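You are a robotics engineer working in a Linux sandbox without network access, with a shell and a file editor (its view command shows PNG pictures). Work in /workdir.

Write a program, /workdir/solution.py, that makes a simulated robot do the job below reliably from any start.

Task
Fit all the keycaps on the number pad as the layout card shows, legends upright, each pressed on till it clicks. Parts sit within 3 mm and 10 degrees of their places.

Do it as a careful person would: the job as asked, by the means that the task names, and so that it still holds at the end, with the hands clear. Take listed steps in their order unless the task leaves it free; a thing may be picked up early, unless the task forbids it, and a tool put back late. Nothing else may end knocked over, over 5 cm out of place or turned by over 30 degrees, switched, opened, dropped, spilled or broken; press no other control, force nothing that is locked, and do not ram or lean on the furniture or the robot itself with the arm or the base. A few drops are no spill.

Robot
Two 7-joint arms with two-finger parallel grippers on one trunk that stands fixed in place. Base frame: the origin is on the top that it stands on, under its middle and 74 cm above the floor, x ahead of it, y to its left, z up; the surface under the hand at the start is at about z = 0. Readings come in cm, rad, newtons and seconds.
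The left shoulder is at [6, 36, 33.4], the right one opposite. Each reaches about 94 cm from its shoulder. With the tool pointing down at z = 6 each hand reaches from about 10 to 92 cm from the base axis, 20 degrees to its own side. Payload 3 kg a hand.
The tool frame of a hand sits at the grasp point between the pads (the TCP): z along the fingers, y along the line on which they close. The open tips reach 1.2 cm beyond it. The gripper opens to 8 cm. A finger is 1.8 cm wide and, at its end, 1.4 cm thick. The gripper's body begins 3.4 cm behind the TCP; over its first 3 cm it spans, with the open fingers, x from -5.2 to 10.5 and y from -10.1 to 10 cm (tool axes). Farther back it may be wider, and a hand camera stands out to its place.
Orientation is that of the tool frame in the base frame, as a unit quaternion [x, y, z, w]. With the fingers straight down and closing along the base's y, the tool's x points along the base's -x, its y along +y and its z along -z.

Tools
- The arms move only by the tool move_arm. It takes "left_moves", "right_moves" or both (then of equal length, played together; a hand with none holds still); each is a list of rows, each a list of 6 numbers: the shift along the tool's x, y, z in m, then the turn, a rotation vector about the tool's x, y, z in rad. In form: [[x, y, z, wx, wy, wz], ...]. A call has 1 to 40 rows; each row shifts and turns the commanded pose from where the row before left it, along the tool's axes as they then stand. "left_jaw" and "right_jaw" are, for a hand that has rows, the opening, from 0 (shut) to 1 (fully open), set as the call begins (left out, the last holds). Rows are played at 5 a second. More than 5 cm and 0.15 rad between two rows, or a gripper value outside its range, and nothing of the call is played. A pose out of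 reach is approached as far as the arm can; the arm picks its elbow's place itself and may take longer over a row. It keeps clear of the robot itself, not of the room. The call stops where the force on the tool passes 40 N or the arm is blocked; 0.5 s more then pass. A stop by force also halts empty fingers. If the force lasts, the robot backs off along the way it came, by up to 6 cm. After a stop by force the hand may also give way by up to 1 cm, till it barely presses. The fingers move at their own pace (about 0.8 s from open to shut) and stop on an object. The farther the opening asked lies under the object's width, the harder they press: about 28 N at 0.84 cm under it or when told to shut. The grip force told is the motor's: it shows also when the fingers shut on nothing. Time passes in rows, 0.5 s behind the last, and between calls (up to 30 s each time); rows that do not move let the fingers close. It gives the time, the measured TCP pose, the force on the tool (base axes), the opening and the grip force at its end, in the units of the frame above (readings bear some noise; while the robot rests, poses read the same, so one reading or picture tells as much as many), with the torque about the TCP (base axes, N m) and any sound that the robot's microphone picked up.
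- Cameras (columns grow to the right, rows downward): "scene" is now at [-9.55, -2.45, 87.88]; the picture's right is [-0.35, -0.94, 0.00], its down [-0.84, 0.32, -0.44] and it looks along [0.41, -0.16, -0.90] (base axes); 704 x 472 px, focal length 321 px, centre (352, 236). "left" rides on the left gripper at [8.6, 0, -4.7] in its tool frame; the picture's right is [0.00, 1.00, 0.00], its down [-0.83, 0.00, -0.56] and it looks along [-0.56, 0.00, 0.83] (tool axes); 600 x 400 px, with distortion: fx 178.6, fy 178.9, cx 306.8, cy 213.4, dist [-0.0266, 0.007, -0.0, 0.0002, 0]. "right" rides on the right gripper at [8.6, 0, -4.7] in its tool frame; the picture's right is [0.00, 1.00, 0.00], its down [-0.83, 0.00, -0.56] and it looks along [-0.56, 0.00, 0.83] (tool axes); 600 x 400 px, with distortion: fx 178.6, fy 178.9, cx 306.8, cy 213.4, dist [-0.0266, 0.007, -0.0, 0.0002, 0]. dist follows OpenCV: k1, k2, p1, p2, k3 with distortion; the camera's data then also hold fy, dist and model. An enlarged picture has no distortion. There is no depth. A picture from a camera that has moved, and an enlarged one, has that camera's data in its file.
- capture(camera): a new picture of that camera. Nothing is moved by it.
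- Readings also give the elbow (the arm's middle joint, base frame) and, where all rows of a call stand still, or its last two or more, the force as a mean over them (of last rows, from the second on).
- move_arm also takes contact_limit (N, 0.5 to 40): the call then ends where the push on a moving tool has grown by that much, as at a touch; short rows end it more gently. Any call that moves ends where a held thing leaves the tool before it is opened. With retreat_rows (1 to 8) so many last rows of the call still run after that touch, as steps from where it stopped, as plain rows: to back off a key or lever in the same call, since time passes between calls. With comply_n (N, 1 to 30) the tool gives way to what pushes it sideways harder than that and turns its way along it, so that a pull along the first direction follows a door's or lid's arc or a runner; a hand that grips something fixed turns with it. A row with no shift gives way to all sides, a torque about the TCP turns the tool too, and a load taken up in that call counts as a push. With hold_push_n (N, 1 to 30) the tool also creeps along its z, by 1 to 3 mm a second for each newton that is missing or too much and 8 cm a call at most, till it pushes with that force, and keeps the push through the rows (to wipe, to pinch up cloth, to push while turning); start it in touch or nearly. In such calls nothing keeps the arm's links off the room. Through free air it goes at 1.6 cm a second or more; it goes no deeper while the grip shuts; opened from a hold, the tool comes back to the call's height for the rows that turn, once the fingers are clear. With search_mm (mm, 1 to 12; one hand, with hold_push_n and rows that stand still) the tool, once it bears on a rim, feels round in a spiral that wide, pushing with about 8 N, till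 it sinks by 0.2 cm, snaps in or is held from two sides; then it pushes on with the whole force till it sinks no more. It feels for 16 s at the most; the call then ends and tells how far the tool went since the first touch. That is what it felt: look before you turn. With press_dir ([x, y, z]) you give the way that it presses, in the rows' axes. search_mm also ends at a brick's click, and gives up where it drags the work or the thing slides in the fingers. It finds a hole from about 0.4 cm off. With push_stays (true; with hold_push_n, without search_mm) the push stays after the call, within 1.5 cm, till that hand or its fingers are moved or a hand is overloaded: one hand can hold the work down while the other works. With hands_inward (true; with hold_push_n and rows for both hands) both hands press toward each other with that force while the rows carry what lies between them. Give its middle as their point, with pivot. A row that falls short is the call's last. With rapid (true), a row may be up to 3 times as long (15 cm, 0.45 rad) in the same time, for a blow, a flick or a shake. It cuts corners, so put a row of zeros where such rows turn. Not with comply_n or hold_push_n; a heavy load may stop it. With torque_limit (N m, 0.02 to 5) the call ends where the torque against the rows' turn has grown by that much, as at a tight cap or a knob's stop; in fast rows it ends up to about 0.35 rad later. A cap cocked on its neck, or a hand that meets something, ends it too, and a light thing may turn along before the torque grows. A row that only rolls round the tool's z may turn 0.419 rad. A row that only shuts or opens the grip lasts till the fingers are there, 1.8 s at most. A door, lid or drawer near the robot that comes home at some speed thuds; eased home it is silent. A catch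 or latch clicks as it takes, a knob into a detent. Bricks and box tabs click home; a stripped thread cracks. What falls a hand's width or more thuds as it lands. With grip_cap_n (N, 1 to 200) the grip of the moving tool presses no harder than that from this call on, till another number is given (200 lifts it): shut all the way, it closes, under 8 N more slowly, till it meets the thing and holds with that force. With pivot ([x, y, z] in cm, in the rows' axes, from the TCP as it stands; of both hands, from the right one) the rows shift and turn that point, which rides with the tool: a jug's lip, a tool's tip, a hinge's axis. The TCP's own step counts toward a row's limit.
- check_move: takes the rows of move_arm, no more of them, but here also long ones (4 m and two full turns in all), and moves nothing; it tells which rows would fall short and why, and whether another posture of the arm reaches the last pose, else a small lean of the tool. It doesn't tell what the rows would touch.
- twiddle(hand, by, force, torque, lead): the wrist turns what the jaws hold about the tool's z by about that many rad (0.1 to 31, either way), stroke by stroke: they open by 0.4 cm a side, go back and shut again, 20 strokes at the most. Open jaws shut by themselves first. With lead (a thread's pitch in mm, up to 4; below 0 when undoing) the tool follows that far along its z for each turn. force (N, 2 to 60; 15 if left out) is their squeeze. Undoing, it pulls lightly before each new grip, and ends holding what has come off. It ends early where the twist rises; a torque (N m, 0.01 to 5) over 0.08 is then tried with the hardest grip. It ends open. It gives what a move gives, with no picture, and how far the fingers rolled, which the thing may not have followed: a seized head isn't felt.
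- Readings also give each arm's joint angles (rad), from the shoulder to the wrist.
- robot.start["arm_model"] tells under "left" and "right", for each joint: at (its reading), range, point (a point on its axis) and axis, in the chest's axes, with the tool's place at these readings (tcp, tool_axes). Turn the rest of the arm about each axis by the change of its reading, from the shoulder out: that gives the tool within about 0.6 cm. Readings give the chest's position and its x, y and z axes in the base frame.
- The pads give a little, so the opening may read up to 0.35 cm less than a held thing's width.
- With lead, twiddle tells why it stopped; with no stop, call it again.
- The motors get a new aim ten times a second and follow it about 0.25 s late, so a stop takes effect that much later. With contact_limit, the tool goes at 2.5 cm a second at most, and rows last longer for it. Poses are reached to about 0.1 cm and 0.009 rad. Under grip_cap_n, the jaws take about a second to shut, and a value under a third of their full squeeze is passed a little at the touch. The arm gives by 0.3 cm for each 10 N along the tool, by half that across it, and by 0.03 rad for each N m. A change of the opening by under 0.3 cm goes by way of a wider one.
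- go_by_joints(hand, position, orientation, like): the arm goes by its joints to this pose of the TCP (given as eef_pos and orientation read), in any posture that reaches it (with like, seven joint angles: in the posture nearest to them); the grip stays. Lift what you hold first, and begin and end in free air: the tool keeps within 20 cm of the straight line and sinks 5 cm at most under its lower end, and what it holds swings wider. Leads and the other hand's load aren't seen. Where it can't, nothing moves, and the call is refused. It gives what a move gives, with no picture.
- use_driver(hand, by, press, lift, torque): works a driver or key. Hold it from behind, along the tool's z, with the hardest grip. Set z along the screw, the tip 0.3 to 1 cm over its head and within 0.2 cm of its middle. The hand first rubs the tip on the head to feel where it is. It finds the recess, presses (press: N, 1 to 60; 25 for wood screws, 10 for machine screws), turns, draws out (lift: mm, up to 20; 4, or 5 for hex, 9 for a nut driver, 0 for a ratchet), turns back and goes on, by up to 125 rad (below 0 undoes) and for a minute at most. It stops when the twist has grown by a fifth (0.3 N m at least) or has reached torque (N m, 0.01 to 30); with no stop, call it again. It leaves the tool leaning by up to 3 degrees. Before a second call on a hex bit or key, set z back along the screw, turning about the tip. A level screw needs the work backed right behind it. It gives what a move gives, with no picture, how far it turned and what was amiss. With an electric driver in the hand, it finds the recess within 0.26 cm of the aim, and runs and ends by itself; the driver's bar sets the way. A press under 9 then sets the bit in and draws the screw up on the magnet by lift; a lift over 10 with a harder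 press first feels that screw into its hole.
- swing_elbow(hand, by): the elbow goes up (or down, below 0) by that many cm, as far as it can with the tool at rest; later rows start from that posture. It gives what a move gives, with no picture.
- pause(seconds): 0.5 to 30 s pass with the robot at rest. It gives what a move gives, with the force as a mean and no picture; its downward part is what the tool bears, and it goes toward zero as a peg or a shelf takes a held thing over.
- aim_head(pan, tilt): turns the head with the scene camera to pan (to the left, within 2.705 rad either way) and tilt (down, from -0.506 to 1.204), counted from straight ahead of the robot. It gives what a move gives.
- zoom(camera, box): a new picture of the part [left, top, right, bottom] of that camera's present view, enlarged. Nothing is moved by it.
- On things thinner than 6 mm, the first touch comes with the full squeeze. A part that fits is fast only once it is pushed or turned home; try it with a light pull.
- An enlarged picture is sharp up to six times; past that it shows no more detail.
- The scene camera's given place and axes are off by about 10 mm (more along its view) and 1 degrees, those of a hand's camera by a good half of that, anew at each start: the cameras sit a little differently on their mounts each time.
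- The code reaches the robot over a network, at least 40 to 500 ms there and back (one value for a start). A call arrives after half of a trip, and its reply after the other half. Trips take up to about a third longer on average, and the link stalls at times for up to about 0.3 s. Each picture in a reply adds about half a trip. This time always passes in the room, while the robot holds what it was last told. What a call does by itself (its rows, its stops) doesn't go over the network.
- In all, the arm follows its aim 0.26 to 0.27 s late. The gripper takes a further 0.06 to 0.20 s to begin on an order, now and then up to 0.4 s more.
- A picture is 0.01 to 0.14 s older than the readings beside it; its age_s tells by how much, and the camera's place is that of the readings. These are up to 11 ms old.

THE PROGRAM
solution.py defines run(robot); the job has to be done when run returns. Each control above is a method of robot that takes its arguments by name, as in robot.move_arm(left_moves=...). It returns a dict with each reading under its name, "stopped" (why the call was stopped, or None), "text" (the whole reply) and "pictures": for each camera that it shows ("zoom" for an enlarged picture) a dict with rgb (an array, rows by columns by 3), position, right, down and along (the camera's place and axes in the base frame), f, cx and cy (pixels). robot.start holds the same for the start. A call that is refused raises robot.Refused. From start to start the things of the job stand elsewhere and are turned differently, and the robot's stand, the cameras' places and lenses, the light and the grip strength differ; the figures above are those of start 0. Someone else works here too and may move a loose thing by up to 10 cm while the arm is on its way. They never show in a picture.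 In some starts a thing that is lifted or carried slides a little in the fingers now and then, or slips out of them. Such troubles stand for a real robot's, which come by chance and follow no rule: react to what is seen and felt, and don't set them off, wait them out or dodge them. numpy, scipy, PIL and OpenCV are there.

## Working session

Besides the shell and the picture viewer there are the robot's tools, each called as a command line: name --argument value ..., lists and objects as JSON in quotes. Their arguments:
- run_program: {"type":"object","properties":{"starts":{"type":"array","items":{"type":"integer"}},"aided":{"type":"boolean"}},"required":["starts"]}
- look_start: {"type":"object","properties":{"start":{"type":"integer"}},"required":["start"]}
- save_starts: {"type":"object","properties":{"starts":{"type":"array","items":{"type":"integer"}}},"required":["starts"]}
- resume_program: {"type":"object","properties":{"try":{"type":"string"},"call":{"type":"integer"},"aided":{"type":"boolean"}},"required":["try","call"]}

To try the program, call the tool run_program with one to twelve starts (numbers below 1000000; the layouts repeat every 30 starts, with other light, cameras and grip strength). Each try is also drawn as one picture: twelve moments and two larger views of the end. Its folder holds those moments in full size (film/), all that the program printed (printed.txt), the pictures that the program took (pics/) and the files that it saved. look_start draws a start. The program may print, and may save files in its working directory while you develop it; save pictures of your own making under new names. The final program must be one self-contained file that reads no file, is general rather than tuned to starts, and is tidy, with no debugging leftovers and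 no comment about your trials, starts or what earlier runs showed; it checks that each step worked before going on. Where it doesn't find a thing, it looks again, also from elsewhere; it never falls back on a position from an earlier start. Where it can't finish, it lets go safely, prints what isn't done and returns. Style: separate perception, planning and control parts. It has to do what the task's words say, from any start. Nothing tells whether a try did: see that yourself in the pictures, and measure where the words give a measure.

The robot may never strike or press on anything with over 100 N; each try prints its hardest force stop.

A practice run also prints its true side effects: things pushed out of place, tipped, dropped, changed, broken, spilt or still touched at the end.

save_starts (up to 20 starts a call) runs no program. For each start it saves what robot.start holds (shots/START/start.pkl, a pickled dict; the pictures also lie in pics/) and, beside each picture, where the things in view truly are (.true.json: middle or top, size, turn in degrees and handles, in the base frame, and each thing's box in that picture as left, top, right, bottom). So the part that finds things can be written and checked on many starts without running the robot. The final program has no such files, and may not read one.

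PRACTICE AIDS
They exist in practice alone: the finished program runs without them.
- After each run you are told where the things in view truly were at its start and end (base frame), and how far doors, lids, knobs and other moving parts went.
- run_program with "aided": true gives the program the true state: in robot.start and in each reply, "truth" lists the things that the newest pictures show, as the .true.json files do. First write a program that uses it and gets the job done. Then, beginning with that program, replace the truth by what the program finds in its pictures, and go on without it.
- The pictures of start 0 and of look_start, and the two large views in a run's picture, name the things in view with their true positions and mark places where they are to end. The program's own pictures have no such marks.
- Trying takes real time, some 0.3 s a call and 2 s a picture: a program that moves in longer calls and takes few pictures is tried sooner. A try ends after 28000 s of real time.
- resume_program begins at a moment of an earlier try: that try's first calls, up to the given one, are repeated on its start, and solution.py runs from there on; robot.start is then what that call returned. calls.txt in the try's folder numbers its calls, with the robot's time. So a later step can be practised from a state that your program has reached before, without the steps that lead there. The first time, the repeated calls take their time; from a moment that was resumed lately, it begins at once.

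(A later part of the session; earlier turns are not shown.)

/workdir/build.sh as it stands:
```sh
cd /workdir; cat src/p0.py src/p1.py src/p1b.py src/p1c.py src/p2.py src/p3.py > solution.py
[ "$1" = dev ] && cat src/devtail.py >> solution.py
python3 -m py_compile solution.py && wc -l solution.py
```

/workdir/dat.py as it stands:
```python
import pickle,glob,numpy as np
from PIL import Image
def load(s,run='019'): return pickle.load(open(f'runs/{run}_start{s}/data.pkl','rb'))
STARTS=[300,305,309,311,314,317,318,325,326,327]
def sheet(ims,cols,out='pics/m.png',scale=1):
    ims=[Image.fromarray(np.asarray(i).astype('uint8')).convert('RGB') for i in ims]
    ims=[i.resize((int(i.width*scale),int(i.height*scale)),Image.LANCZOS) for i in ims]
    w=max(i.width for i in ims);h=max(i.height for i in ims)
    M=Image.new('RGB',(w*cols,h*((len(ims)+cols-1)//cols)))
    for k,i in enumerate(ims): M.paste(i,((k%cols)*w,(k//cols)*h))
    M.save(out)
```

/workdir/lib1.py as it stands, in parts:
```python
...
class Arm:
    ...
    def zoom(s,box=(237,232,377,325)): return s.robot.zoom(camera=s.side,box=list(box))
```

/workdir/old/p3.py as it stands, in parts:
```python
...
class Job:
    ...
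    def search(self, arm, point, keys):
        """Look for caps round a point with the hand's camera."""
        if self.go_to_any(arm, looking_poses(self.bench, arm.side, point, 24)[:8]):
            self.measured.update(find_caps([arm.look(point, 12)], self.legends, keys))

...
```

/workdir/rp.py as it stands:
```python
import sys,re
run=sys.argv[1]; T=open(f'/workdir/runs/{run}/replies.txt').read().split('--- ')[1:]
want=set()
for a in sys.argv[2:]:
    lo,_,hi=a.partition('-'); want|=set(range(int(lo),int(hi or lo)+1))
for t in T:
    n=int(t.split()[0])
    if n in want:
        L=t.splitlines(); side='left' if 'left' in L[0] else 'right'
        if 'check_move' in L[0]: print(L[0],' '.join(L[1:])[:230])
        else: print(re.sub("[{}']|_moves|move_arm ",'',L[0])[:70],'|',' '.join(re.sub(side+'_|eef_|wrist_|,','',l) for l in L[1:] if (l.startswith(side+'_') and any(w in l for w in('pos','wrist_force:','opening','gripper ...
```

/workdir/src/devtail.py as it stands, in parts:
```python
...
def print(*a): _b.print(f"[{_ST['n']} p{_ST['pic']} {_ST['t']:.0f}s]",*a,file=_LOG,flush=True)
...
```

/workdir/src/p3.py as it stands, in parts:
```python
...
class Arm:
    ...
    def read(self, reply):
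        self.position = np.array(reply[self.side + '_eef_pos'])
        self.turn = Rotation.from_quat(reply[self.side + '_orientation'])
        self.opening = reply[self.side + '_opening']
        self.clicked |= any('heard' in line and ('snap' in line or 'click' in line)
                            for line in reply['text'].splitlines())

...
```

```bash
cd /workdir; sed -n 1,70p runs/030_start0/log.txt | cut -c1-190
```

```text
[32 p19 27s] survey Pad(x=19.799999999999997, y=-6.999999999999517, yaw=99) 17 trays 2 boards 2 tents [[[49.3, -38.9], [46.7, 3.1]], [[55.1, 23.8], [53.6, 65.0]]] areas []
[32 p19 27s]   enter left
[56 p26 62s] calibrated 7 [0.118, 0.517, -0.796, 0.009, -0.008, 0.011, -0.0] 0.0083 Pad(x=18.56428791733589, y=-5.346255677120546, yaw=97.45403997583321)
[56 p26 62s]   enter right
[85 p33 104s] calibrated 7 [0.198, -0.064, -0.269, -0.003, 0.01, 0.003, -0.0] 0.0056 Pad(x=18.715195506845678, y=-5.339727130287391, yaw=97.22088904722978)
[85 p33 104s] seat right six [19.3, 3.4, 0.8] 23 tilt 0 (0, 15, 1.4, 0.17, -0.7)
[88 p34 111s]   sight [19.5, 3.45, 0.0] 22.7 ('err', [0.1, -0.05, -0.03], -0.3, 'tilt', 0)
[91 p34 115s]     lower 5 False pinch 0.75 F [0.0, 0.6, 0.3] 
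[93 p34 119s]   held [-0.86, 0.0, 1.93] opening 1.4
[96 p35 122s]   track [0.03, -0.01, -0.02] 15
[102 p35 130s]     lower 4 False pinch 3.18 F [0.4, -0.4, 1.4] 
[102 p35 130s]   release [18.68, -4.38, 2.43] tilt 0 off [0.05, 0.02, 0.19] opening 1.4
[106 p36 134s]   shows True 0.93 [0.01, 0.15, 0.0] ('err', [0.12, -0.01, -0.13], -9.8, 'tilt', 2)
[109 p36 142s]     lower 5 True pinch 3.09 F [0.4, 1.1, 0.8] click
[111 p36 144s] seat right nine [25.1, 6.0, 0.8] -76 tilt 0 (270, 15, 1.4, 0.17, -0.7)
[114 p37 148s]   sight [24.97, 5.91, 0.4] -77.1 ('err', [0.07, 0.01, -0.03], -0.1, 'tilt', 0)
[117 p37 153s]     lower 5 False pinch 1.16 F [0.0, 0.4, 0.1] 
[119 p37 157s]   held [-0.89, -0.0, 1.94] opening 1.39
[122 p38 163s]   track [0.02, -0.0, -0.01] 9
[125 p38 168s]     lower 4 False pinch 3.15 F [-3.1, -0.8, 2.0] 
[125 p38 168s]   release [16.74, -4.67, 2.39] tilt 0 off [-0.01, -0.02, 0.15] opening 1.39
[129 p39 172s]   shows True 0.92 [-0.09, -0.04, 0.0] ('err', [0.15, 0.05, -0.03], 0.2, 'tilt', 0)
[133 p39 180s]     lower 5 True pinch 3.14 F [0.3, 0.9, 0.6] click
[135 p39 183s] seat right num lock [35.1, -8.3, 0.8] 174 tilt 0 (0, 15, 1.4, 0.17, -0.7)
[138 p40 189s]   sight [35.03, -8.38, 0.0] 172.7 ('err', [0.13, 0.02, -0.03], -0.3, 'tilt', 0)
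[141 p40 194s]     lower 5 False pinch 0.76 F [0.2, -0.5, -0.6] 
[143 p40 198s]   held [-0.87, -0.0, 1.94] opening 1.4
[146 p41 201s]   track [-0.03, -0.02, 0.1] 6
[153 p41 210s]     lower 4 False pinch 3.04 F [-1.3, -0.5, 0.3] 
[154 p41 210s]   release [15.36, -8.67, 2.41] tilt 0 off [0.04, 0.02, 0.17] opening 1.4
[158 p42 215s]   shows False 0.29 [-0.08, -0.34, 0.0] ('err', [-0.38, -0.09, 0.17], -0.7, 'tilt', 0)
[158 p42 215s] !! setback: the cap does not lie right on its stem
[159 p42 216s]   enter right
[161 p42 220s] inspect [15.4, -8.7, 3.0] ['num lock']
[176 p47 230s]   stray num lock 5 20478 0.658 ([15.7, -8.52, 1.92], 'tilt', 162, ('err', [0.0, 0.08, -0.88], -178.9, 'tilt', 0))
[176 p47 230s]   still missing ['num lock']
[176 p47 230s] seat right five [29.0, -7.2, 0.8] -93 tilt 0 (270, 15, 1.4, 0.17, -0.7)
[179 p48 245s]   sight [29.02, -7.14, 0.0] -94.3 ('err', [0.12, -0.04, -0.03], -0.3, 'tilt', 0)
[182 p48 250s]     lower 5 False pinch 0.79 F [-0.6, -0.9, 0.2] 
[184 p48 254s]   held [-0.96, -0.0, 1.95] opening 1.4
[187 p49 259s]   track [0.01, 0.01, -0.21] 11
[191 p49 266s]     lower 4 False pinch 3.14 F [-0.1, 0.1, 1.3] 
[191 p49 266s]   release [18.8, -6.32, 2.36] tilt 1 off [-0.06, -0.02, 0.12] opening 1.4
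[195 p50 270s]   shows True 0.97 [-0.03, -0.0, 0.0] ('err', [0.16, -0.0, -0.03], 2.1, 'tilt', 0)
[200 p50 279s]     lower 5 True pinch 3.1 F [0.3, -0.3, 1.6] click
[202 p50 281s] seat right two [11.6, 5.5, 0.8] -11 tilt 0 (90, 15, 1.4, 0.17, -0.7)
[205 p51 285s]   sight [11.77, 5.59, 0.0] -12.1 ('err', [0.17, -0.01, -0.03], -0.1, 'tilt', 0)
[210 p51 291s]     lower 5 False pinch 0.73 F [-0.2, 0.3, 0.1] 
[212 p51 295s]   held [-0.86, 0.0, 1.91] opening 1.43
[215 p52 301s]   track [-0.06, 0.03, 0.12] 6
[219 p52 307s]     lower 4 False pinch 3.13 F [-2.1, 0.0, 0.4] 
[221 p52 309s]   release [20.69, -6.0, 2.35] tilt 1 off [-0.0, 0.03, 0.11] opening 1.43
[225 p53 313s]   shows True 0.95 [0.03, 0.0, 0.0] ('err', [0.09, 0.06, -0.03], -0.8, 'tilt', 0)
[229 p53 322s]     lower 5 True pinch 3.09 F [1.5, 1.1, 1.2] click
[231 p53 324s] seat right plus [30.4, -17.1, 0.8] 33 tilt 0 (90, 15, 1.4, 0.17, -0.7)
[234 p54 327s]   sight [30.11, -16.97, 0.4] 31.5 ('err', [0.11, 0.03, -0.03], -0.5, 'tilt', 0)
[238 p54 333s]     lower 5 False pinch 1.09 F [-1.1, 0.3, -0.1] 
[244 p54 340s]   held [-0.9, 0.0, 1.83] opening 1.46
[247 p55 342s]   track [0.02, 0.01, -0.07] 12
[255 p55 352s]     lower 4 False pinch 3.16 F [-0.4, -0.4, 1.3] 
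[256 p55 353s]   release [17.47, -2.61, 2.5] tilt 0 off [0.06, -0.01, 0.26] opening 1.46
[260 p56 357s]   shows True 0.93 [0.03, 0.03, 0.0] ('err', [0.1, -0.01, -0.03], -0.9, 'tilt', 0)
[264 p56 367s]     lower 5 True pinch 3.1 F [0.0, 0.9, 0.5] click
[266 p56 369s] seat right seven [34.1, -27.5, 0.8] -172 tilt 0 (270, 15, 1.4, 0.17, -0.7)
[269 p57 373s]   sight [33.8, -27.25, 0.4] -173.5 ('err', [0.1, 0.05, -0.03], -0.5, 'tilt', 0)
[273 p57 378s]     lower 5 False pinch 1.15 F [-0.1, 0.0, 0.9] 
[275 p57 382s]   held [-0.93, 0.0, 1.9] opening 1.42
[278 p58 385s]   track [0.03, -0.03, 0.24] 7
[278 p58 385s] !! setback: the stem is covered
[283 p58 395s]     lower 3 False pinch 0.77 F [0.0, -0.2, 0.0] 
```

```bash
cd /workdir; python3 rp.py 030_start0 144-158; echo; grep -n "shows False" -B8 runs/030_start14/log.txt | cut -c1-170;  python3 rp.py 030_start14 139-152; echo; grep -n "shows False" -B8 runs/030_start9/log.txt | cut -c1-170
```

```text
144 check_move {'right_moves': 2} every row is in reach
145 right: 12 | pos: [15.28 -8.45 7.79] force: [-0.6 -0.7 0.2] opening: 1.4 gripper_force: 7.6
146 zoom camera: right, box: [207, 181, 397, 308] | 
147 right: 3 | pos: [15.3 -8.78 5.83] force: [0.0 0.0 -0.6] opening: 1.4 gripper_force: 7.5
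148 right: 1 | pos: [15.31 -9.05 5.69] force: [0.1 0.0 -0.1] opening: 1.4 gripper_force: 7.0
149 right: 1 | pos: [15.43 -9.02 5.71] force: [0.0 -0.5 -0.5] opening: 1.4 gripper_force: 7.6
150 right: 1 | pos: [15.42 -9.03 5.71] force: [-0.3 -0.4 1.1] opening: 1.4 gripper_force: 7.0
151 right: 1 | pos: [15.3 -9.05 5.71] force: [-0.1 0.2 -0.8] opening: 1.4 gripper_force: 7.5
152 right: 1 | pos: [15.4 -9.03 5.71] force: [0.2 -0.3 -0.6] opening: 1.4 gripper_force: 7.7
153 right: 13, contact_limit: 4 | pos: [15.31 -9.1 4.38] force: [-1.3 -0.5 0.3] opening: 1.4 gripper_force: 7.8
154 right: 1 | pos: [15.4 -9.01 4.51] force: [-1.1 -0.3 0.7] opening: 1.4 gripper_force: 7.8
155 right: 3, grip_cap_n: 8, right_jaw: 0.275 | pos: [15.41 -9.01 4.51] force: [0.6 0.8 -0.3] opening: 2.21 gripper_force: 0.1
156 right: 4 | pos: [15.42 -8.98 5.18] force: [-0.1 -0.8 -0.5] opening: 2.21 gripper_force: 0.0
157 right: 3 | pos: [15.48 -9.11 7.15] force: [-0.9 -0.9 -1.0] opening: 2.21 gripper_force: 0.0
158 zoom camera: right, box: [232, 214, 375, 309] | 

23-[127 p35 170s]     lower 5 True pinch 3.2 F [0.2, 0.0, 1.2] click
24-[129 p35 172s] seat right seven [34.9, -13.6, 0.8] -173 tilt 0 (180, 15, 1.4, 0.17, -0.7)
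25-[132 p36 176s]   sight [34.67, -13.44, 0.4] -173.0 ('err', [0.07, -0.04, -0.03], 0.0, 'tilt', 0)
26-[135 p36 181s]     lower 5 False pinch 1.25 F [0.1, -0.1, -0.1] 
27-[139 p36 186s]   held [-0.93, -0.0, 1.9] opening 1.42
28-[142 p37 190s]   track [0.02, -0.04, -0.15] 14
29-[145 p37 195s]     lower 4 False pinch 3.2 F [-0.9, -0.7, 1.3] 
30-[146 p37 196s]   release [29.44, 11.24, 2.33] tilt 0 off [0.01, -0.02, 0.09] opening 1.42
31:[150 p38 200s]   shows False 0.37 [0.36, -0.12, 0.0] ('err', [-0.17, 0.76, 0.17], 2.0, 'tilt', 61)
139 right: 6 | pos: [34.34 -13.44 6.88] force: [-0.2 -0.5 0.7] opening: 1.42 gripper_force: 6.6
140 check_move {'right_moves': 2} every row is in reach
141 right: 13 | pos: [29.41 11.3 7.77] force: [0.7 0.1 0.2] opening: 1.42 gripper_force: 7.2
142 zoom camera: right, box: [195, 183, 415, 329] | 
143 right: 3 | pos: [29.34 10.93 5.68] force: [-0.5 -0.3 -0.6] opening: 1.42 gripper_force: 6.7
144 right: 1 | pos: [29.46 10.85 5.66] force: [-0.4 0.0 0.6] opening: 1.42 gripper_force: 6.8
145 right: 12, contact_limit: 4 | pos: [29.33 10.84 4.54] force: [-0.9 -0.7 1.3] opening: 1.42 gripper_force: 6.5
146 right: 1 | pos: [29.44 10.83 4.4] force: [-0.2 -0.7 1.1] opening: 1.42 gripper_force: 6.9
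147 right: 3, grip_cap_n: 8, right_jaw: 0.27749999999999997 | pos: [29.44 10.83 4.4] force: [0.4 -0.4 -0.6] opening: 2.21 gripper_force: 0.0
148 right: 4 | pos: [29.42 10.89 5.16] force: [-0.2 -0.1 0.8] opening: 2.21 gripper_force: 0.0
149 right: 3 | pos: [29.47 10.8 7.1] force: [0.4 -0.1 -0.8] opening: 2.21 gripper_force: 0.1
150 zoom camera: right, box: [220, 218, 390, 331] | 
151 right: 2 | pos: [29.56 10.83 7.83] force: [-0.2 -0.2 0.6] opening: 2.21 gripper_force: 0.0
152 right: 8 | pos: [29.65 11.01 37.78] force: [0.1 0.4 -0.5] opening: 2.21 gripper_force: 0.1

27-[131 p40 202s]     lower 5 True pinch 3.08 F [-0.2, 0.1, 1.0] click
28-[133 p40 204s] seat right seven [34.9, -18.2, 0.8] -172 tilt 0 (180, 15, 1.4, 0.17, -0.7)
29-[136 p41 211s]   sight [34.44, -18.33, 0.4] -172.9 ('err', [-0.16, 0.07, -0.03], 0.1, 'tilt', 0)
30-[139 p41 217s]     lower 5 False pinch 1.08 F [0.6, 0.3, -0.7] 
31-[142 p41 222s]   held [-0.87, -0.0, 1.87] opening 1.44
32-[145 p42 226s]   track [-0.01, -0.05, 0.02] 14
33-[147 p42 231s]     lower 4 False pinch 3.11 F [-0.1, 0.2, 0.4] 
34-[148 p42 232s]   release [29.17, 6.45, 2.43] tilt 0 off [-0.02, 0.04, 0.19] opening 1.44
35:[152 p43 237s]   shows False 0.2 [0.36, 0.03, 0.0] ('err', [3.59, -2.69, 2.37], -174.1, 'tilt', 180)
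--
76-[276 p62 447s]     lower 5 True pinch 3.08 F [0.8, -0.1, 0.9] click
77-[278 p62 450s] seat right num lock [36.9, 25.0, 0.8] 177 tilt 0 (180, 15, 1.4, 0.17, -0.7)
78-[281 p63 454s]   sight [37.0, 25.05, 0.4] 176.5 ('err', [-0.2, 0.05, -0.03], -0.5, 'tilt', 0)
79-[284 p63 460s]     lower 5 False pinch 1.17 F [0.2, 0.4, -0.3] 
80-[286 p63 464s]   held [-0.77, 0.0, 1.99] opening 1.37
81-[289 p64 468s]   track [-0.02, 0.03, -0.06] 12
82-[293 p64 476s]     lower 4 False pinch 3.16 F [0.2, -0.6, 0.5] 
83-[295 p64 478s]   release [31.09, 6.38, 2.39] tilt 0 off [-0.02, -0.05, 0.15] opening 1.37
84:[299 p65 482s]   shows False 0.28 [0.09, -0.33, 0.0] ('err', [1.11, -2.58, 2.17], -130.1, 'tilt', 103)
--
124-[417 p80 680s]     lower 5 True pinch 3.09 F [-0.1, 0.2, 1.9] click
125-[419 p80 682s] seat right nine [42.2, 11.6, 0.8] 57 tilt 0 (90, 15, 1.4, 0.17, -0.7)
126-[422 p81 685s]   sight [42.54, 11.62, 0.0] 55.3 ('err', [-0.06, 0.12, -0.03], -0.7, 'tilt', 0)
127-[425 p81 691s]     lower 5 False pinch 0.63 F [-0.4, 0.3, 0.5] 
128-[428 p81 697s]   held [-0.86, 0.0, 1.9] opening 1.41
129-[431 p82 702s]   track [0.02, -0.05, -0.06] 10
130-[435 p82 709s]     lower 4 False pinch 3.19 F [0.6, -0.1, 0.1] 
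131-[435 p82 709s]   release [29.2, 2.59, 2.47] tilt 1 off [-0.0, -0.01, 0.23] opening 1.41
132:[439 p83 714s]   shows False 0.21 [-0.15, -0.24, 0.0] ('err', [0.7, 0.1, 0.17], -0.0, 'tilt', 64)
```

```bash
cd /workdir; sed -n 140,156p runs/030_start9/calls.txt | cut -c1-400; python3 rp.py 030_start9 143-152; cat src/x4.py; python3 - <<'E'
import pickle
q=pickle.load(open('/workdir/runs/030_start9/v042.pkl','rb'))
for t in q['truth']: print(t)
E
```

```text
140 217.8 s move_arm
141 220.0 s move_arm
142 222.0 s move_arm
143 222.4 s check_move
144 225.8 s move_arm
145 226.1 s zoom
146 227.7 s move_arm
147 231.1 s move_arm
148 232.1 s move_arm
149 233.7 s move_arm
150 235.3 s move_arm
151 236.7 s move_arm
152 237.1 s zoom
153 238.4 s move_arm
154 240.8 s move_arm
155 242.4 s go_by_joints
156 242.8 s check_move
143 check_move {'right_moves': 2} every row is in reach
144 right: 13 | pos: [29.14 6.39 7.6] force: [0.5 -0.9 -0.5] opening: 1.44 gripper_force: 6.9
145 zoom camera: right, box: [211, 184, 405, 313] | 
146 right: 3 | pos: [29.16 6.06 5.68] force: [-0.3 -0.9 -0.5] opening: 1.44 gripper_force: 6.6
147 right: 13, contact_limit: 4 | pos: [29.26 6.09 4.45] force: [-0.1 0.2 0.4] opening: 1.44 gripper_force: 6.3
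148 right: 1 | pos: [29.17 6.09 4.46] force: [0.3 0.1 0.3] opening: 1.44 gripper_force: 6.8
149 right: 3, grip_cap_n: 8, right_jaw: 0.28 | pos: [29.17 6.09 4.46] force: [-0.1 -0.6 -0.3] opening: 2.21 gripper_force: 0.2
150 right: 4 | pos: [29.18 6.04 5.21] force: [-0.3 1.2 -0.1] opening: 2.21 gripper_force: 0.1
151 right: 3 | pos: [29.19 6.03 7.19] force: [0.6 1.2 -0.4] opening: 2.21 gripper_force: 0.0
152 zoom camera: right, box: [236, 211, 382, 308] | 
def _run(robot):
    job=Job(robot); L,R=job.arms
    for arm in job.arms: arm.rise(38)
    for arm in sorted(job.arms, key=lambda arm: -arm.position[1] * OUTWARD[arm.side]):
        arm.swing(STATIONS[1:]); arm.parked=True
    job.scene()
    def true(k):
        t=_truth(k); return Cap(k,np.array(t['centre'])-[0,0,.6],spin(t['yaw'])),t.get('tilt')
    def upd(arm): robot.capture(camera=arm.side)
    ks=[k for k in KEYS if _truth(k)]
    P={k:true(k)[0].position for k in ks}
    def lonely(k): return min(np.linalg.norm(P[k]-P[j]) for j in ks if j!=k)
    arm=R; job.enter(arm)
    sq=min([k for k in ks if not cap_size(k).any() and P[k][2]<.2 and lonely(k)>4],key=lambda k:np.linalg.norm(P[k]-[20,-8,0]))
    lg=min([k for k in ks if cap_size(k).any()],key=lambda k:np.linalg.norm(P[k]-[28,-5,0]))
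    print(NAMES[sq],P[sq],NAMES[lg],P[lg])
    def trial(k,pitch,px,level,askew=0,lengthwise=False,cap_n=8):
        cap,tilt=true(k)
        if tilt and tilt>10: print('tilted',tilt); return
        tw=[t for t in(0,90,180,270) if not cap_size(k).any() or (cap_size(k)[0 if t%180 else 1]>0)==lengthwise]
        tw=min(tw,key=lambda t:abs(wrap(cap.yaw+t+askew-60)))+askew
        w=np.ptp(cap.points@spin(cap.yaw+tw).apply([0,1,0]))
        g=Grip(tw,pitch,w,np.array([px,0,1.2]),level,3); take=g.pose(arm.side,cap); pt=parts_at(take,g.part)
        try:
            arm.travel([raised(take,5)],opening=g.opening); arm.travel([raised(take,1.5)],1.0); arm.settle(g.part,pt+[0,0,1.5],.1,.3,3)
            arm.lower(arm.at(g.part)[2]-pt[2],5,.2); arm.settle(g.part,pt,.15,.05,4)
            s=arm.move([],opening=0,still=3,grip_cap_n=cap_n); o=arm.opening; F=_ST['L'][arm.side+'_wrist_force']; G=_ST['L'][arm.side+'_gripper_force']
            base=arm.pose.copy()
            s2=arm.move([raised(base,.6)],.2,still=1); o2=arm.opening
            s3=arm.move([raised(base,4),raised(base,4)+[0,3,0,0,0],raised(base,4)],1.5,still=2); o3=arm.opening
            upd(arm); c2,t2=true(k)
            print(NAMES[k],'pitch',pitch,'px',px,'lev',level,'askew',askew,'len',lengthwise,'cap',cap_n,'| open',o,o2,o3,'F',F,G,'| moved',_r(c2.position-cap.position-[0,0,4],1),'tilt',t2,[x and x[:30] for x in(s,s2,s3)])
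            arm.travel([raised(base,.5)],1.0); arm.lower(.5,3); arm.set_fingers(g.opening); arm.travel([raised(base,5)],1.5)
        except Setback as e:
            arm.set_fingers(g.opening); arm.rise(7)
        upd(arm)
    def drag(k,pitch,off,force,ang):
        cap,tilt=true(k)
        if tilt and tilt>10: print('tilted',tilt); return
        yaw=60; d=spin(yaw+ang).apply([1,0,0]); part=np.array([-.9,-4.7,1.2])
        pt=cap.position+[0,0,CAP_HEIGHT]+off*d; p=for_arm(arm.side,pose_at(pt,yaw,pitch,part))
        try:
            arm.travel([raised(p,5)],opening=8); arm.travel([raised(p,.6)],1.0); arm.settle(part,pt+[0,0,.6],.1,.2,3)
            arm.lower(.9,2,.08); z=arm.at(part)[2]; F0=_ST['L'][arm.side+'_wrist_force']; a=arm.at(part)
            s=arm.move([arm.pose+np.r_[3*d,0,0]],.25,hold_push_n=force,press_dir=arm.turn.inv().apply([0,0,-1]).round(3).tolist()); F=_ST['L'][arm.side+'_wrist_force']; b=arm.at(part)
            arm.resume(); arm.rise(7,1.0); upd(arm); c2,t2=true(k)
            print('drag',NAMES[k],pitch,off,force,ang,'z',round(z,2),F0,F,'finger',_r(b-a),'cap',_r(c2.position-cap.position),round(wrap(c2.yaw-cap.yaw)),t2,s)
        except Setback as e: arm.rise(7)
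    for a in ((0,0,-.2),(15,-.19,-.2),(15,-.7,-.15),(15,-.7,.17),(-14,.7,-.15),(-14,.7,.17),(25,-.7,-.15),(0,0,.17),(15,-.7,-.15,30),(15,-.7,-.15,45),(25,-.7,-.15,15),(0,0,-.2,0,False,5)):
        trial(sq,*a)
    for a in ((15,-.7,-.15,0,True),(15,-.7,.17,0,True),(-14,.7,-.15,0,True),(15,-.7,-.15,0,False),(15,-.7,-.15,15,True),(25,-.7,-.15,15,False),(0,0,-.2,0,True)):
        trial(lg,*a)
    for a in ((42,0,2,45),(42,0,3,225),(42,.3,2,-45),(42,.3,2,135),(42,.4,3,0),(42,0,1.5,180)):
        drag(sq,*a)
    for a in ((42,0,2,45),(42,.3,2,225)):
        drag(lg,*a)
{'name': 'number pad', 'centre': [27.8, 3.5, 1.1], 'size': [9.0, 11.7, 2.2], 'yaw': -90.0, 'tilt': 0, 'foot_top_z': [0.0, 2.3]}
{'name': 'num lock keycap', 'centre': [37.2, 25.0, 1.0], 'size': [1.8, 1.8, 1.2], 'yaw': 177.0, 'tilt': 0, 'foot_top_z': [0.4, 1.6]}
{'name': 'slash keycap', 'centre': [31.2, 4.4, 2.8], 'size': [1.8, 1.8, 1.2], 'yaw': -92.0, 'tilt': 0, 'foot_top_z': [2.3, 3.4]}
{'name': 'star keycap', 'centre': [12.0, -25.5, 0.6], 'size': [1.8, 1.8, 1.2], 'yaw': 123.0, 'tilt': 0, 'foot_top_z': [0.0, 1.2]}
{'name': 'minus keycap', 'centre': [31.2, 0.6, 2.8], 'size': [1.8, 1.8, 1.2], 'yaw': -90.0, 'tilt': 0, 'foot_top_z': [2.3, 3.4]}
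{'name': 'seven keycap', 'centre': [29.2, 6.9, 6.1], 'size': [1.8, 1.8, 1.2], 'yaw': -90.0, 'tilt': 0, 'foot_top_z': [5.5, 6.7]}
{'name': 'eight keycap', 'centre': [36.5, -14.1, 1.0], 'size': [1.8, 1.8, 1.2], 'yaw': -136.0, 'tilt': 0, 'foot_top_z': [0.4, 1.6]}
{'name': 'nine keycap', 'centre': [42.6, 11.5, 0.6], 'size': [1.8, 1.8, 1.2], 'yaw': 56.0, 'tilt': 0, 'foot_top_z': [0.0, 1.2]}
{'name': 'plus keycap', 'centre': [7.4, -7.3, 0.6], 'size': [1.8, 3.7, 1.2], 'yaw': -138.0, 'tilt': 0, 'foot_top_z': [0.0, 1.2]}
{'name': 'four keycap', 'centre': [16.2, -11.6, 0.6], 'size': [1.8, 1.8, 1.2], 'yaw': -63.0, 'tilt': 0, 'foot_top_z': [0.0, 1.2]}
{'name': 'five keycap', 'centre': [37.8, 9.2, 0.6], 'size': [1.8, 1.8, 1.2], 'yaw': 66.0, 'tilt': 0, 'foot_top_z': [0.0, 1.2]}
{'name': 'six keycap', 'centre': [23.2, 19.8, 1.0], 'size': [1.8, 1.8, 1.2], 'yaw': 39.0, 'tilt': 0, 'foot_top_z': [0.4, 1.6]}
{'name': 'one keycap', 'centre': [28.9, 31.8, 0.6], 'size': [1.8, 1.8, 1.2], 'yaw': 166.0, 'tilt': 0, 'foot_top_z': [0.0, 1.2]}
{'name': 'two keycap', 'centre': [44.2, -16.3, 0.6], 'size': [1.8, 1.8, 1.2], 'yaw': 12.0, 'tilt': 0, 'foot_top_z': [0.0, 1.2]}
{'name': 'three keycap', 'centre': [3.8, 24.8, 0.6], 'size': [1.8, 1.8, 1.2], 'yaw': 99.0, 'tilt': 0, 'foot_top_z': [0.0, 1.2]}
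{'name': 'enter keycap', 'centre': [17.0, 5.1, 0.6], 'size': [1.8, 3.7, 1.2], 'yaw': 167.0, 'tilt': 0, 'foot_top_z': [0.0, 1.2]}
```

```bash
cd /workdir; cat > solution.py <<'E'
import numpy as np, cv2
from scipy.spatial.transform import Rotation
def run(robot):
    n=[0]
    def show(tag,r=None):
        z=robot.zoom(camera='right',box=[245,235,365,315]); n[0]+=1
        cv2.imwrite(f'z{n[0]}.png',np.asarray(z['pictures']['zoom']['rgb'])[...,::-1])
        print(tag,r and (r['right_eef_pos'],r['right_opening'],r['right_wrist_force'],[l for l in r['text'].splitlines() if 'heard' in l]),[(t['name'][:5],t['centre'],t['yaw'],t['tilt']) for t in z['truth'] if t['name'][:5] in('seven','numbe')])
    show('held')
    r=robot.move_arm(right_moves=[[0]*6]*3,right_jaw=.28,grip_cap_n=8); show('opened',r)
    R=Rotation.from_quat(r['right_orientation'])
    for i in range(4):
        r=robot.move_arm(right_moves=[np.r_[R.inv().apply([0,0,.00175]),0,0,0].tolist()]); show('up',r)
    r=robot.move_arm(right_moves=[np.r_[R.inv().apply([0,0,.01]),0,0,0].tolist()]*2); show('up2',r)
E
```

```text
(no output)
```

resume_program --try "030_start9" --call 148 --aided true

```text
start 9: the program ran to its end; ended at 241 s after 13 calls; force stops 0; side effects: none; picture: runs/031_start9/film.png
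truly, at the start (base frame, cm): number pad middle [27.8, 3.5, 1.1], turned -90.0 degrees; num lock keycap middle [37.2, 25.0, 1.0], turned 177.0 degrees; slash keycap middle [19.5, -1.4, 0.6], turned -85.0 degrees; star keycap middle [12.0, -25.5, 0.6], turned 123.0 degrees; minus keycap middle [12.7, -2.0, 0.6], turned -138.0 degrees; seven keycap middle [34.6, -18.4, 1.0], turned -173.0 degrees; eight keycap middle [36.5, -14.1, 1.0], turned -136.0 degrees; nine keycap middle [42.6, 11.5, 0.6], turned 56.0 degrees; plus keycap middle [7.4, -7.3, 0.6], turned -138.0 degrees; four keycap middle [16.2, -11.6, 0.6], turned -63.0 degrees; five keycap middle [37.8, 9.2, 0.6], turned 66.0 degrees; six keycap middle [23.2, 19.8, 1.0], turned 39.0 degrees; one keycap middle [28.9, 31.8, 0.6], turned 166.0 degrees; two keycap middle [44.2, -16.3, 0.6], turned 12.0 degrees; three keycap middle [3.8, 24.8, 0.6], turned 99.0 degrees; enter keycap middle [17.0, 5.1, 0.6], turned 167.0 degrees
truly, at the end (base frame, cm): number pad middle [27.8, 3.5, 1.1], turned -90.0 degrees; num lock keycap middle [37.2, 25.0, 1.0], turned 177.0 degrees; slash keycap middle [31.2, 4.4, 2.8], turned -90.0 degrees; star keycap middle [12.0, -25.5, 0.6], turned 123.0 degrees; minus keycap middle [31.2, 0.6, 2.8], turned -88.0 degrees; seven keycap middle [29.3, 6.4, 3.0], turned -87.0 degrees; eight keycap middle [36.5, -14.1, 1.0], turned -136.0 degrees; nine keycap middle [42.6, 11.5, 0.6], turned 56.0 degrees; plus keycap middle [7.4, -7.3, 0.6], turned -138.0 degrees; four keycap middle [16.2, -11.6, 0.6], turned -63.0 degrees; five keycap middle [37.8, 9.2, 0.6], turned 66.0 degrees; six keycap middle [23.2, 19.8, 1.0], turned 39.0 degrees; one keycap middle [28.9, 31.8, 0.6], turned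 166.0 degrees; two keycap middle [44.2, -16.3, 0.6], turned 12.0 degrees; three keycap middle [3.8, 24.8, 0.6], turned 99.0 degrees; enter keycap middle [17.0, 5.1, 0.6], turned 167.0 degrees
held None [('numbe', [27.8, 3.5, 1.1], -90.0, 0), ('seven', [29.2, 6.5, 3.0], -90.0, 1)]
opened ([29.23, 5.99, 4.48], 2.24, [0.3, -0.2, 0.4], []) [('numbe', [27.8, 3.5, 1.1], -90.0, 0), ('seven', [29.3, 6.4, 3.0], -87.0, 0)]
up ([29.24, 5.97, 4.63], 2.24, [-0.8, 0.7, -0.5], []) [('numbe', [27.8, 3.5, 1.1], -90.0, 0), ('seven', [29.3, 6.4, 3.0], -87.0, 0)]
up ([29.25, 5.99, 4.83], 2.24, [-0.8, 0.3, -0.6], []) [('numbe', [27.8, 3.5, 1.1], -90.0, 0), ('seven', [29.3, 6.4, 3.0], -87.0, 0)]
up ([29.24, 6.0, 5.01], 2.24, [-0.3, 0.3, -0.3], []) [('numbe', [27.8, 3.5, 1.1], -90.0, 0), ('seven', [29.3, 6.4, 3.0], -87.0, 0)]
up ([29.22, 5.97, 5.15], 2.24, [-0.1, 0.0, 0.3], []) [('numbe', [27.8, 3.5, 1.1], -90.0, 0), ('seven', [29.3, 6.4, 3.0], -87.0, 0)]
up2 ([29.18, 5.95, 7.19], 2.24, [-0.3, -1.0, 0.8], []) [('numbe', [27.8, 3.5, 1.1], -90.0, 0), ('seven', [29.3, 6.4, 3.0], -87.0, 0)]
```

```bash
cd /workdir; cat > solution.py <<'E'
import numpy as np, cv2
from scipy.spatial.transform import Rotation
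def run(robot):
    n=[0]
    def show(tag,r=None):
        z=robot.zoom(camera='right',box=[215,215,395,335]); n[0]+=1
        cv2.imwrite(f'z{n[0]}.png',np.asarray(z['pictures']['zoom']['rgb'])[...,::-1])
        print(tag,r and (r['right_eef_pos'],r['right_opening'],r['right_wrist_force'],[l for l in r['text'].splitlines() if 'heard' in l]),[(t['name'][:5],t['centre'],t['yaw'],t['tilt']) for t in z['truth'] if t['name'][:5] in('seven','numbe')])
    show('opened');show('opened')
E
```

```text
(no output)
```

resume_program --try "030_start9" --call 149 --aided true

```text
start 9: the program ran to its end; ended at 234 s after 2 calls; force stops 0; side effects: none; picture: runs/032_start9/film.png
truly, at the start (base frame, cm): number pad middle [27.8, 3.5, 1.1], turned -90.0 degrees; num lock keycap middle [37.2, 25.0, 1.0], turned 177.0 degrees; slash keycap middle [19.5, -1.4, 0.6], turned -85.0 degrees; star keycap middle [12.0, -25.5, 0.6], turned 123.0 degrees; minus keycap middle [12.7, -2.0, 0.6], turned -138.0 degrees; seven keycap middle [34.6, -18.4, 1.0], turned -173.0 degrees; eight keycap middle [36.5, -14.1, 1.0], turned -136.0 degrees; nine keycap middle [42.6, 11.5, 0.6], turned 56.0 degrees; plus keycap middle [7.4, -7.3, 0.6], turned -138.0 degrees; four keycap middle [16.2, -11.6, 0.6], turned -63.0 degrees; five keycap middle [37.8, 9.2, 0.6], turned 66.0 degrees; six keycap middle [23.2, 19.8, 1.0], turned 39.0 degrees; one keycap middle [28.9, 31.8, 0.6], turned 166.0 degrees; two keycap middle [44.2, -16.3, 0.6], turned 12.0 degrees; three keycap middle [3.8, 24.8, 0.6], turned 99.0 degrees; enter keycap middle [17.0, 5.1, 0.6], turned 167.0 degrees
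truly, at the end (base frame, cm): number pad middle [27.8, 3.5, 1.1], turned -90.0 degrees; num lock keycap middle [37.2, 25.0, 1.0], turned 177.0 degrees; slash keycap middle [31.2, 4.4, 2.8], turned -90.0 degrees; star keycap middle [12.0, -25.5, 0.6], turned 123.0 degrees; minus keycap middle [31.2, 0.6, 2.8], turned -88.0 degrees; seven keycap middle [29.3, 6.4, 3.0], turned -87.0 degrees; eight keycap middle [36.5, -14.1, 1.0], turned -136.0 degrees; nine keycap middle [42.6, 11.5, 0.6], turned 56.0 degrees; plus keycap middle [7.4, -7.3, 0.6], turned -138.0 degrees; four keycap middle [16.2, -11.6, 0.6], turned -63.0 degrees; five keycap middle [37.8, 9.2, 0.6], turned 66.0 degrees; six keycap middle [23.2, 19.8, 1.0], turned 39.0 degrees; one keycap middle [28.9, 31.8, 0.6], turned 166.0 degrees; two keycap middle [44.2, -16.3, 0.6], turned 12.0 degrees; three keycap middle [3.8, 24.8, 0.6], turned 99.0 degrees; enter keycap middle [17.0, 5.1, 0.6], turned 167.0 degrees
opened None [('numbe', [27.8, 3.5, 1.1], -90.0, 0), ('seven', [29.3, 6.4, 3.0], -87.0, 0)]
opened None [('numbe', [27.8, 3.5, 1.1], -90.0, 0), ('seven', [29.3, 6.4, 3.0], -87.0, 0)]
```

resume_program --try "030_start9" --call 150 --aided true

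```text
start 9: the program ran to its end; ended at 235 s after 2 calls; force stops 0; side effects: none; picture: runs/033_start9/film.png
truly, at the start (base frame, cm): number pad middle [27.8, 3.5, 1.1], turned -90.0 degrees; num lock keycap middle [37.2, 25.0, 1.0], turned 177.0 degrees; slash keycap middle [19.5, -1.4, 0.6], turned -85.0 degrees; star keycap middle [12.0, -25.5, 0.6], turned 123.0 degrees; minus keycap middle [12.7, -2.0, 0.6], turned -138.0 degrees; seven keycap middle [34.6, -18.4, 1.0], turned -173.0 degrees; eight keycap middle [36.5, -14.1, 1.0], turned -136.0 degrees; nine keycap middle [42.6, 11.5, 0.6], turned 56.0 degrees; plus keycap middle [7.4, -7.3, 0.6], turned -138.0 degrees; four keycap middle [16.2, -11.6, 0.6], turned -63.0 degrees; five keycap middle [37.8, 9.2, 0.6], turned 66.0 degrees; six keycap middle [23.2, 19.8, 1.0], turned 39.0 degrees; one keycap middle [28.9, 31.8, 0.6], turned 166.0 degrees; two keycap middle [44.2, -16.3, 0.6], turned 12.0 degrees; three keycap middle [3.8, 24.8, 0.6], turned 99.0 degrees; enter keycap middle [17.0, 5.1, 0.6], turned 167.0 degrees
truly, at the end (base frame, cm): number pad middle [27.8, 3.5, 1.1], turned -90.0 degrees; num lock keycap middle [37.2, 25.0, 1.0], turned 177.0 degrees; slash keycap middle [31.2, 4.4, 2.8], turned -90.0 degrees; star keycap middle [12.0, -25.5, 0.6], turned 123.0 degrees; minus keycap middle [31.2, 0.6, 2.8], turned -88.0 degrees; seven keycap middle [29.3, 6.4, 3.0], turned -87.0 degrees; eight keycap middle [36.5, -14.1, 1.0], turned -136.0 degrees; nine keycap middle [42.6, 11.5, 0.6], turned 56.0 degrees; plus keycap middle [7.4, -7.3, 0.6], turned -138.0 degrees; four keycap middle [16.2, -11.6, 0.6], turned -63.0 degrees; five keycap middle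 [37.8, 9.2, 0.6], turned 66.0 degrees; six keycap middle [23.2, 19.8, 1.0], turned 39.0 degrees; one keycap middle [28.9, 31.8, 0.6], turned 166.0 degrees; two keycap middle [44.2, -16.3, 0.6], turned 12.0 degrees; three keycap middle [3.8, 24.8, 0.6], turned 99.0 degrees; enter keycap middle [17.0, 5.1, 0.6], turned 167.0 degrees
opened None [('numbe', [27.8, 3.5, 1.1], -90.0, 0), ('seven', [29.3, 6.4, 3.0], -87.0, 0)]
opened None [('numbe', [27.8, 3.5, 1.1], -90.0, 0), ('seven', [29.3, 6.4, 3.0], -87.0, 0)]
```

resume_program --try "030_start9" --call 151 --aided true

```text
start 9: the program ran to its end; ended at 237 s after 2 calls; force stops 0; side effects: none; picture: runs/034_start9/film.png
truly, at the start (base frame, cm): number pad middle [27.8, 3.5, 1.1], turned -90.0 degrees; num lock keycap middle [37.2, 25.0, 1.0], turned 177.0 degrees; slash keycap middle [19.5, -1.4, 0.6], turned -85.0 degrees; star keycap middle [12.0, -25.5, 0.6], turned 123.0 degrees; minus keycap middle [12.7, -2.0, 0.6], turned -138.0 degrees; seven keycap middle [34.6, -18.4, 1.0], turned -173.0 degrees; eight keycap middle [36.5, -14.1, 1.0], turned -136.0 degrees; nine keycap middle [42.6, 11.5, 0.6], turned 56.0 degrees; plus keycap middle [7.4, -7.3, 0.6], turned -138.0 degrees; four keycap middle [16.2, -11.6, 0.6], turned -63.0 degrees; five keycap middle [37.8, 9.2, 0.6], turned 66.0 degrees; six keycap middle [23.2, 19.8, 1.0], turned 39.0 degrees; one keycap middle [28.9, 31.8, 0.6], turned 166.0 degrees; two keycap middle [44.2, -16.3, 0.6], turned 12.0 degrees; three keycap middle [3.8, 24.8, 0.6], turned 99.0 degrees; enter keycap middle [17.0, 5.1, 0.6], turned 167.0 degrees
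truly, at the end (base frame, cm): number pad middle [27.8, 3.5, 1.1], turned -90.0 degrees; num lock keycap middle [37.2, 25.0, 1.0], turned 177.0 degrees; slash keycap middle [31.2, 4.4, 2.8], turned -90.0 degrees; star keycap middle [12.0, -25.5, 0.6], turned 123.0 degrees; minus keycap middle [31.2, 0.6, 2.8], turned -88.0 degrees; seven keycap middle [29.3, 6.4, 3.0], turned -87.0 degrees; eight keycap middle [36.5, -14.1, 1.0], turned -136.0 degrees; nine keycap middle [42.6, 11.5, 0.6], turned 56.0 degrees; plus keycap middle [7.4, -7.3, 0.6], turned -138.0 degrees; four keycap middle [16.2, -11.6, 0.6], turned -63.0 degrees; five keycap middle [37.8, 9.2, 0.6], turned 66.0 degrees; six keycap middle [23.2, 19.8, 1.0], turned 39.0 degrees; one keycap middle [28.9, 31.8, 0.6], turned 166.0 degrees; two keycap middle [44.2, -16.3, 0.6], turned 12.0 degrees; three keycap middle [3.8, 24.8, 0.6], turned 99.0 degrees; enter keycap middle [17.0, 5.1, 0.6], turned 167.0 degrees
opened None [('numbe', [27.8, 3.5, 1.1], -90.0, 0), ('seven', [29.3, 6.4, 3.0], -87.0, 0)]
opened None [('numbe', [27.8, 3.5, 1.1], -90.0, 0), ('seven', [29.3, 6.4, 3.0], -87.0, 0)]
```

```bash
cd /workdir; sh build.sh dev; cat dev.py; cat > v21.py <<'E'
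from dev import *
import re,glob,pickle,sys
NAMES=['num lock','slash','star','seven','eight','nine','four','five','six','one','two','three','minus','plus','enter','zero','dot']
for d in sorted(glob.glob(f'/workdir/runs/{sys.argv[1]}_start*')):
    L=open(d+'/log.txt').read().splitlines()
    errs=[eval(re.search(r"\('err', (\[.*?\])",l).group(1)) for l in L if ' sight ' in l and "'err'" in l]
    base=np.median(errs,0); print(d[-8:],'base',base,np.std(errs,0).round(2))
    for i,l in enumerate(L):
        if '] seat ' in l: name=re.search(r'seat \w+ (.*?) \[',l).group(1); side=l.split('] seat ')[1].split()[0]; tw=re.search(r'tilt \d+ \((\d+),',l).group(1)
        if ' held ' in l: held=np.array(eval(re.search(r'held (\[.*?\])',l).group(1)))
        if ' track ' in l: p=int(re.search(r' p(\d+) ',l).group(1))
        if ' release ' in l and 'shows' in L[min(i+1,len(L)-1)]:
            q=pickle.load(open(f'{d}/v{p:03d}.pkl','rb'))
            t=[t for t in q['truth'] if t['name']==name+' keycap']
            if not t: continue
            t=t[0]
            # pose from replies
            T=open(d+'/replies.txt').read().split('--- ')[1:]
            tx=[x for x in T if int(x.split()[0])==q['n']-1][0]
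            pos=np.array(eval(re.search(side+r'_eef_pos: (\[.*?\])',tx).group(1))); R=Rotation.from_quat(eval(re.search(side+r'_orientation: (\[.*?\])',tx).group(1)))
            mid=pos+R.apply(held)+[0,0,.6]
            e=np.array(t['centre'])+base*[1,1,0]-mid
            off=np.array(eval(re.search(r'off (\[.*?\])',l).group(1)))
            y=R.apply([0,1,0]); x=np.array([-y[1],y[0],0]); 
            tot=e+off*[1,1,0]
            print('  ','OK ' if 'shows True' in L[i+1] else 'BAD',f"{name:9s} {side[0]} tw{tw:>3} inhand x {e@x:5.2f} y {e@y:5.2f} z {e[2]:5.2f} tilt {t['tilt']} | tot x {tot@x:5.2f} y {tot@y:5.2f} z {off[2]+e[2]:.2f}",L[i+1].split('shows')[1][5:90])
E
python3 v21.py 030
```

```text
1752 solution.py
from dat import *
exec(''.join(open(f'src/{n}.py').read() for n in('p0','p1','p1b','p1c','p2','p3')))
NAMES=['num lock','slash','star','seven','eight','nine','four','five','six','one','two','three','minus','plus','enter','zero','dot']
0_start0 base [ 0.01   0.015 -0.03 ] [0.09 0.04 0.  ]
   OK  six       r tw  0 inhand x  0.12 y -0.03 z -0.02 tilt 0 | tot x  0.11 y -0.08 z 0.17  0.93 [0.01, 0.15, 0.0] ('err', [0.12, -0.01, -0.13], -9.8, 'tilt', 2)
   OK  nine      r tw270 inhand x -0.03 y -0.01 z  0.02 tilt 0 | tot x -0.02 y -0.03 z 0.17  0.92 [-0.09, -0.04, 0.0] ('err', [0.15, 0.05, -0.03], 0.2, 'tilt', 0)
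   BAD num lock  r tw  0 inhand x -0.12 y  0.02 z  0.01 tilt 0 | tot x -0.13 y -0.03 z 0.18 e 0.29 [-0.08, -0.34, 0.0] ('err', [-0.38, -0.09, 0.17], -0.7, 'tilt', 0)
   OK  five      r tw270 inhand x -0.18 y -0.01 z -0.01 tilt 1 | tot x -0.12 y -0.02 z 0.11  0.97 [-0.03, -0.0, 0.0] ('err', [0.16, -0.0, -0.03], 2.1, 'tilt', 0)
   OK  two       r tw 90 inhand x -0.01 y -0.01 z  0.04 tilt 0 | tot x -0.00 y -0.04 z 0.15  0.95 [0.03, 0.0, 0.0] ('err', [0.09, 0.06, -0.03], -0.8, 'tilt', 0)
   OK  plus      r tw 90 inhand x -0.05 y  0.05 z -0.02 tilt 3 | tot x  0.01 y  0.06 z 0.24  0.93 [0.03, 0.03, 0.0] ('err', [0.1, -0.01, -0.03], -0.9, 'tilt', 0)
   OK  seven     l tw180 inhand x -0.07 y  0.00 z  0.03 tilt 0 | tot x -0.03 y  0.04 z 0.21  0.96 [-0.06, 0.02, 0.0] ('err', [-0.08, -0.02, -0.03], 0.4, 'tilt', 0)
   OK  num lock  l tw180 inhand x  0.04 y -0.03 z -0.01 tilt 0 | tot x  0.07 y -0.02 z 0.18  0.78 [0.0, 0.0, 0.0] ('err', [-0.09, 0.04, -0.03], 3.4, 'tilt', 0)
   OK  minus     l tw180 inhand x  0.03 y -0.05 z -0.07 tilt 1 | tot x  0.01 y -0.01 z 0.14  0.98 [-0.03, -0.0, 0.0] ('err', [-0.09, -0.01, -0.03], -0.6, 'tilt', 0)
   OK  three     l tw180 inhand x -0.01 y  0.05 z -0.00 tilt 0 | tot x -0.05 y  0.10 z 0.09  0.94 [-0.04, 0.09, 0.0] ('err', [-0.07, 0.04, -0.03], 0.6, 'tilt', 0)
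   OK  star      l tw270 inhand x -0.01 y -0.03 z  0.01 tilt 0 | tot x -0.04 y -0.03 z 0.11  0.95 [-0.03, -0.0, 0.0] ('err', [-0.02, -0.01, -0.03], 0.6, 'tilt', 0)
   OK  eight     l tw 90 inhand x -0.04 y  0.01 z  0.03 tilt 1 | tot x -0.00 y  0.04 z 0.28  0.97 [-0.0, 0.03, 0.0] ('err', [0.01, 0.02, -0.03], 2.4, 'tilt', 0)
   OK  four      l tw180 inhand x -0.00 y -0.00 z -0.01 tilt 0 | tot x  0.01 y -0.02 z 0.25  0.98 [-0.03, -0.0, 0.0] ('err', [-0.01, 0.06, -0.03], 1.3, 'tilt', 0)
   OK  slash     l tw180 inhand x -0.01 y -0.01 z  0.04 tilt 0 | tot x -0.05 y -0.02 z 0.17  0.96 [-0.04, 0.06, 0.0] ('err', [-0.03, 0.05, -0.03], 2.2, 'tilt', 0)
   OK  one       l tw 90 inhand x  0.01 y -0.02 z  0.01 tilt 1 | tot x -0.01 y -0.03 z 0.19  0.93 [-0.01, 0.09, 0.0] ('err', [0.03, -0.03, -0.03], 0.3, 'tilt', 0)
   OK  enter     l tw 90 inhand x  0.00 y  0.01 z -0.01 tilt 0 | tot x -0.06 y  0.02 z 0.28  0.93 [0.02, 0.09, 0.0] ('err', [-0.06, 0.09, -0.03], 3.3, 'tilt', 0)
_start14 base [ 0.07 -0.05 -0.03] [0.09 0.06 0.  ]
   OK  two       r tw180 inhand x -0.06 y -0.07 z -0.03 tilt 0 | tot x -0.12 y -0.08 z 0.13  0.96 [0.03, 0.0, 0.0] ('err', [0.1, -0.11, -0.03], 0.2, 'tilt', 0)
   BAD seven     r tw180 inhand x  0.16 y -0.05 z  0.00 tilt 1 | tot x  0.18 y -0.06 z 0.09 e 0.37 [0.36, -0.12, 0.0] ('err', [-0.17, 0.76, 0.17], 2.0, 'tilt', 61)
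   OK  seven     r tw180 inhand x  0.04 y -0.09 z -0.03 tilt 1 | tot x  0.02 y -0.04 z 0.11  0.92 [0.03, -0.03, 0.0] ('err', [0.15, -0.08, -0.03], 0.8, 'tilt', 0)
   OK  num lock  r tw270 inhand x  0.09 y  0.06 z  0.01 tilt 0 | tot x  0.08 y  0.03 z 0.25  0.96 [-0.0, -0.03, 0.0] ('err', [0.13, 0.03, -0.03], -0.1, 'tilt', 0)
   OK  plus      r tw 90 inhand x -0.18 y -0.09 z -0.07 tilt 0 | tot x -0.12 y -0.09 z 0.04  0.93 [-0.03, -0.15, 0.0] ('err', [0.08, -0.01, -0.03], 2.9, 'tilt', 0)
   OK  one       r tw 90 inhand x -0.15 y -0.05 z -0.04 tilt 1 | tot x -0.20 y -0.09 z 0.12  0.87 [-0.03, -0.09, 0.0] ('err', [0.15, 0.01, -0.03], -0.0, 'tilt', 0)
   OK  star      r tw180 inhand x -0.11 y -0.03 z -0.03 tilt 1 | tot x -0.11 y -0.00 z 0.16  0.96 [0.06, -0.06, 0.0] ('err', [0.11, -0.04, -0.03], 3.0, 'tilt', 0)
   OK  four      r tw 90 inhand x -0.08 y -0.03 z -0.03 tilt 0 | tot x -0.02 y -0.03 z 0.16  0.9 [0.0, -0.06, 0.0] ('err', [0.12, -0.03, -0.03], 4.2, 'tilt', 0)
   OK  six       r tw180 inhand x -0.02 y -0.01 z -0.01 tilt 0 | tot x -0.01 y  0.01 z 0.18  0.96 [0.09, -0.06, 0.0] ('err', [0.11, -0.04, -0.03], 3.2, 'tilt', 0)Traceback (most recent call last):
  File "/workdir/v21.py", line 10, in <module>
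    if ' held ' in l: held=np.array(eval(re.search(r'held (\[.*?\])',l).group(1)))
                                         ^^^^^^^^^^^^^^^^^^^^^^^^^^^^^^^^^^^^
AttributeError: 'NoneType' object has no attribute 'group'
```

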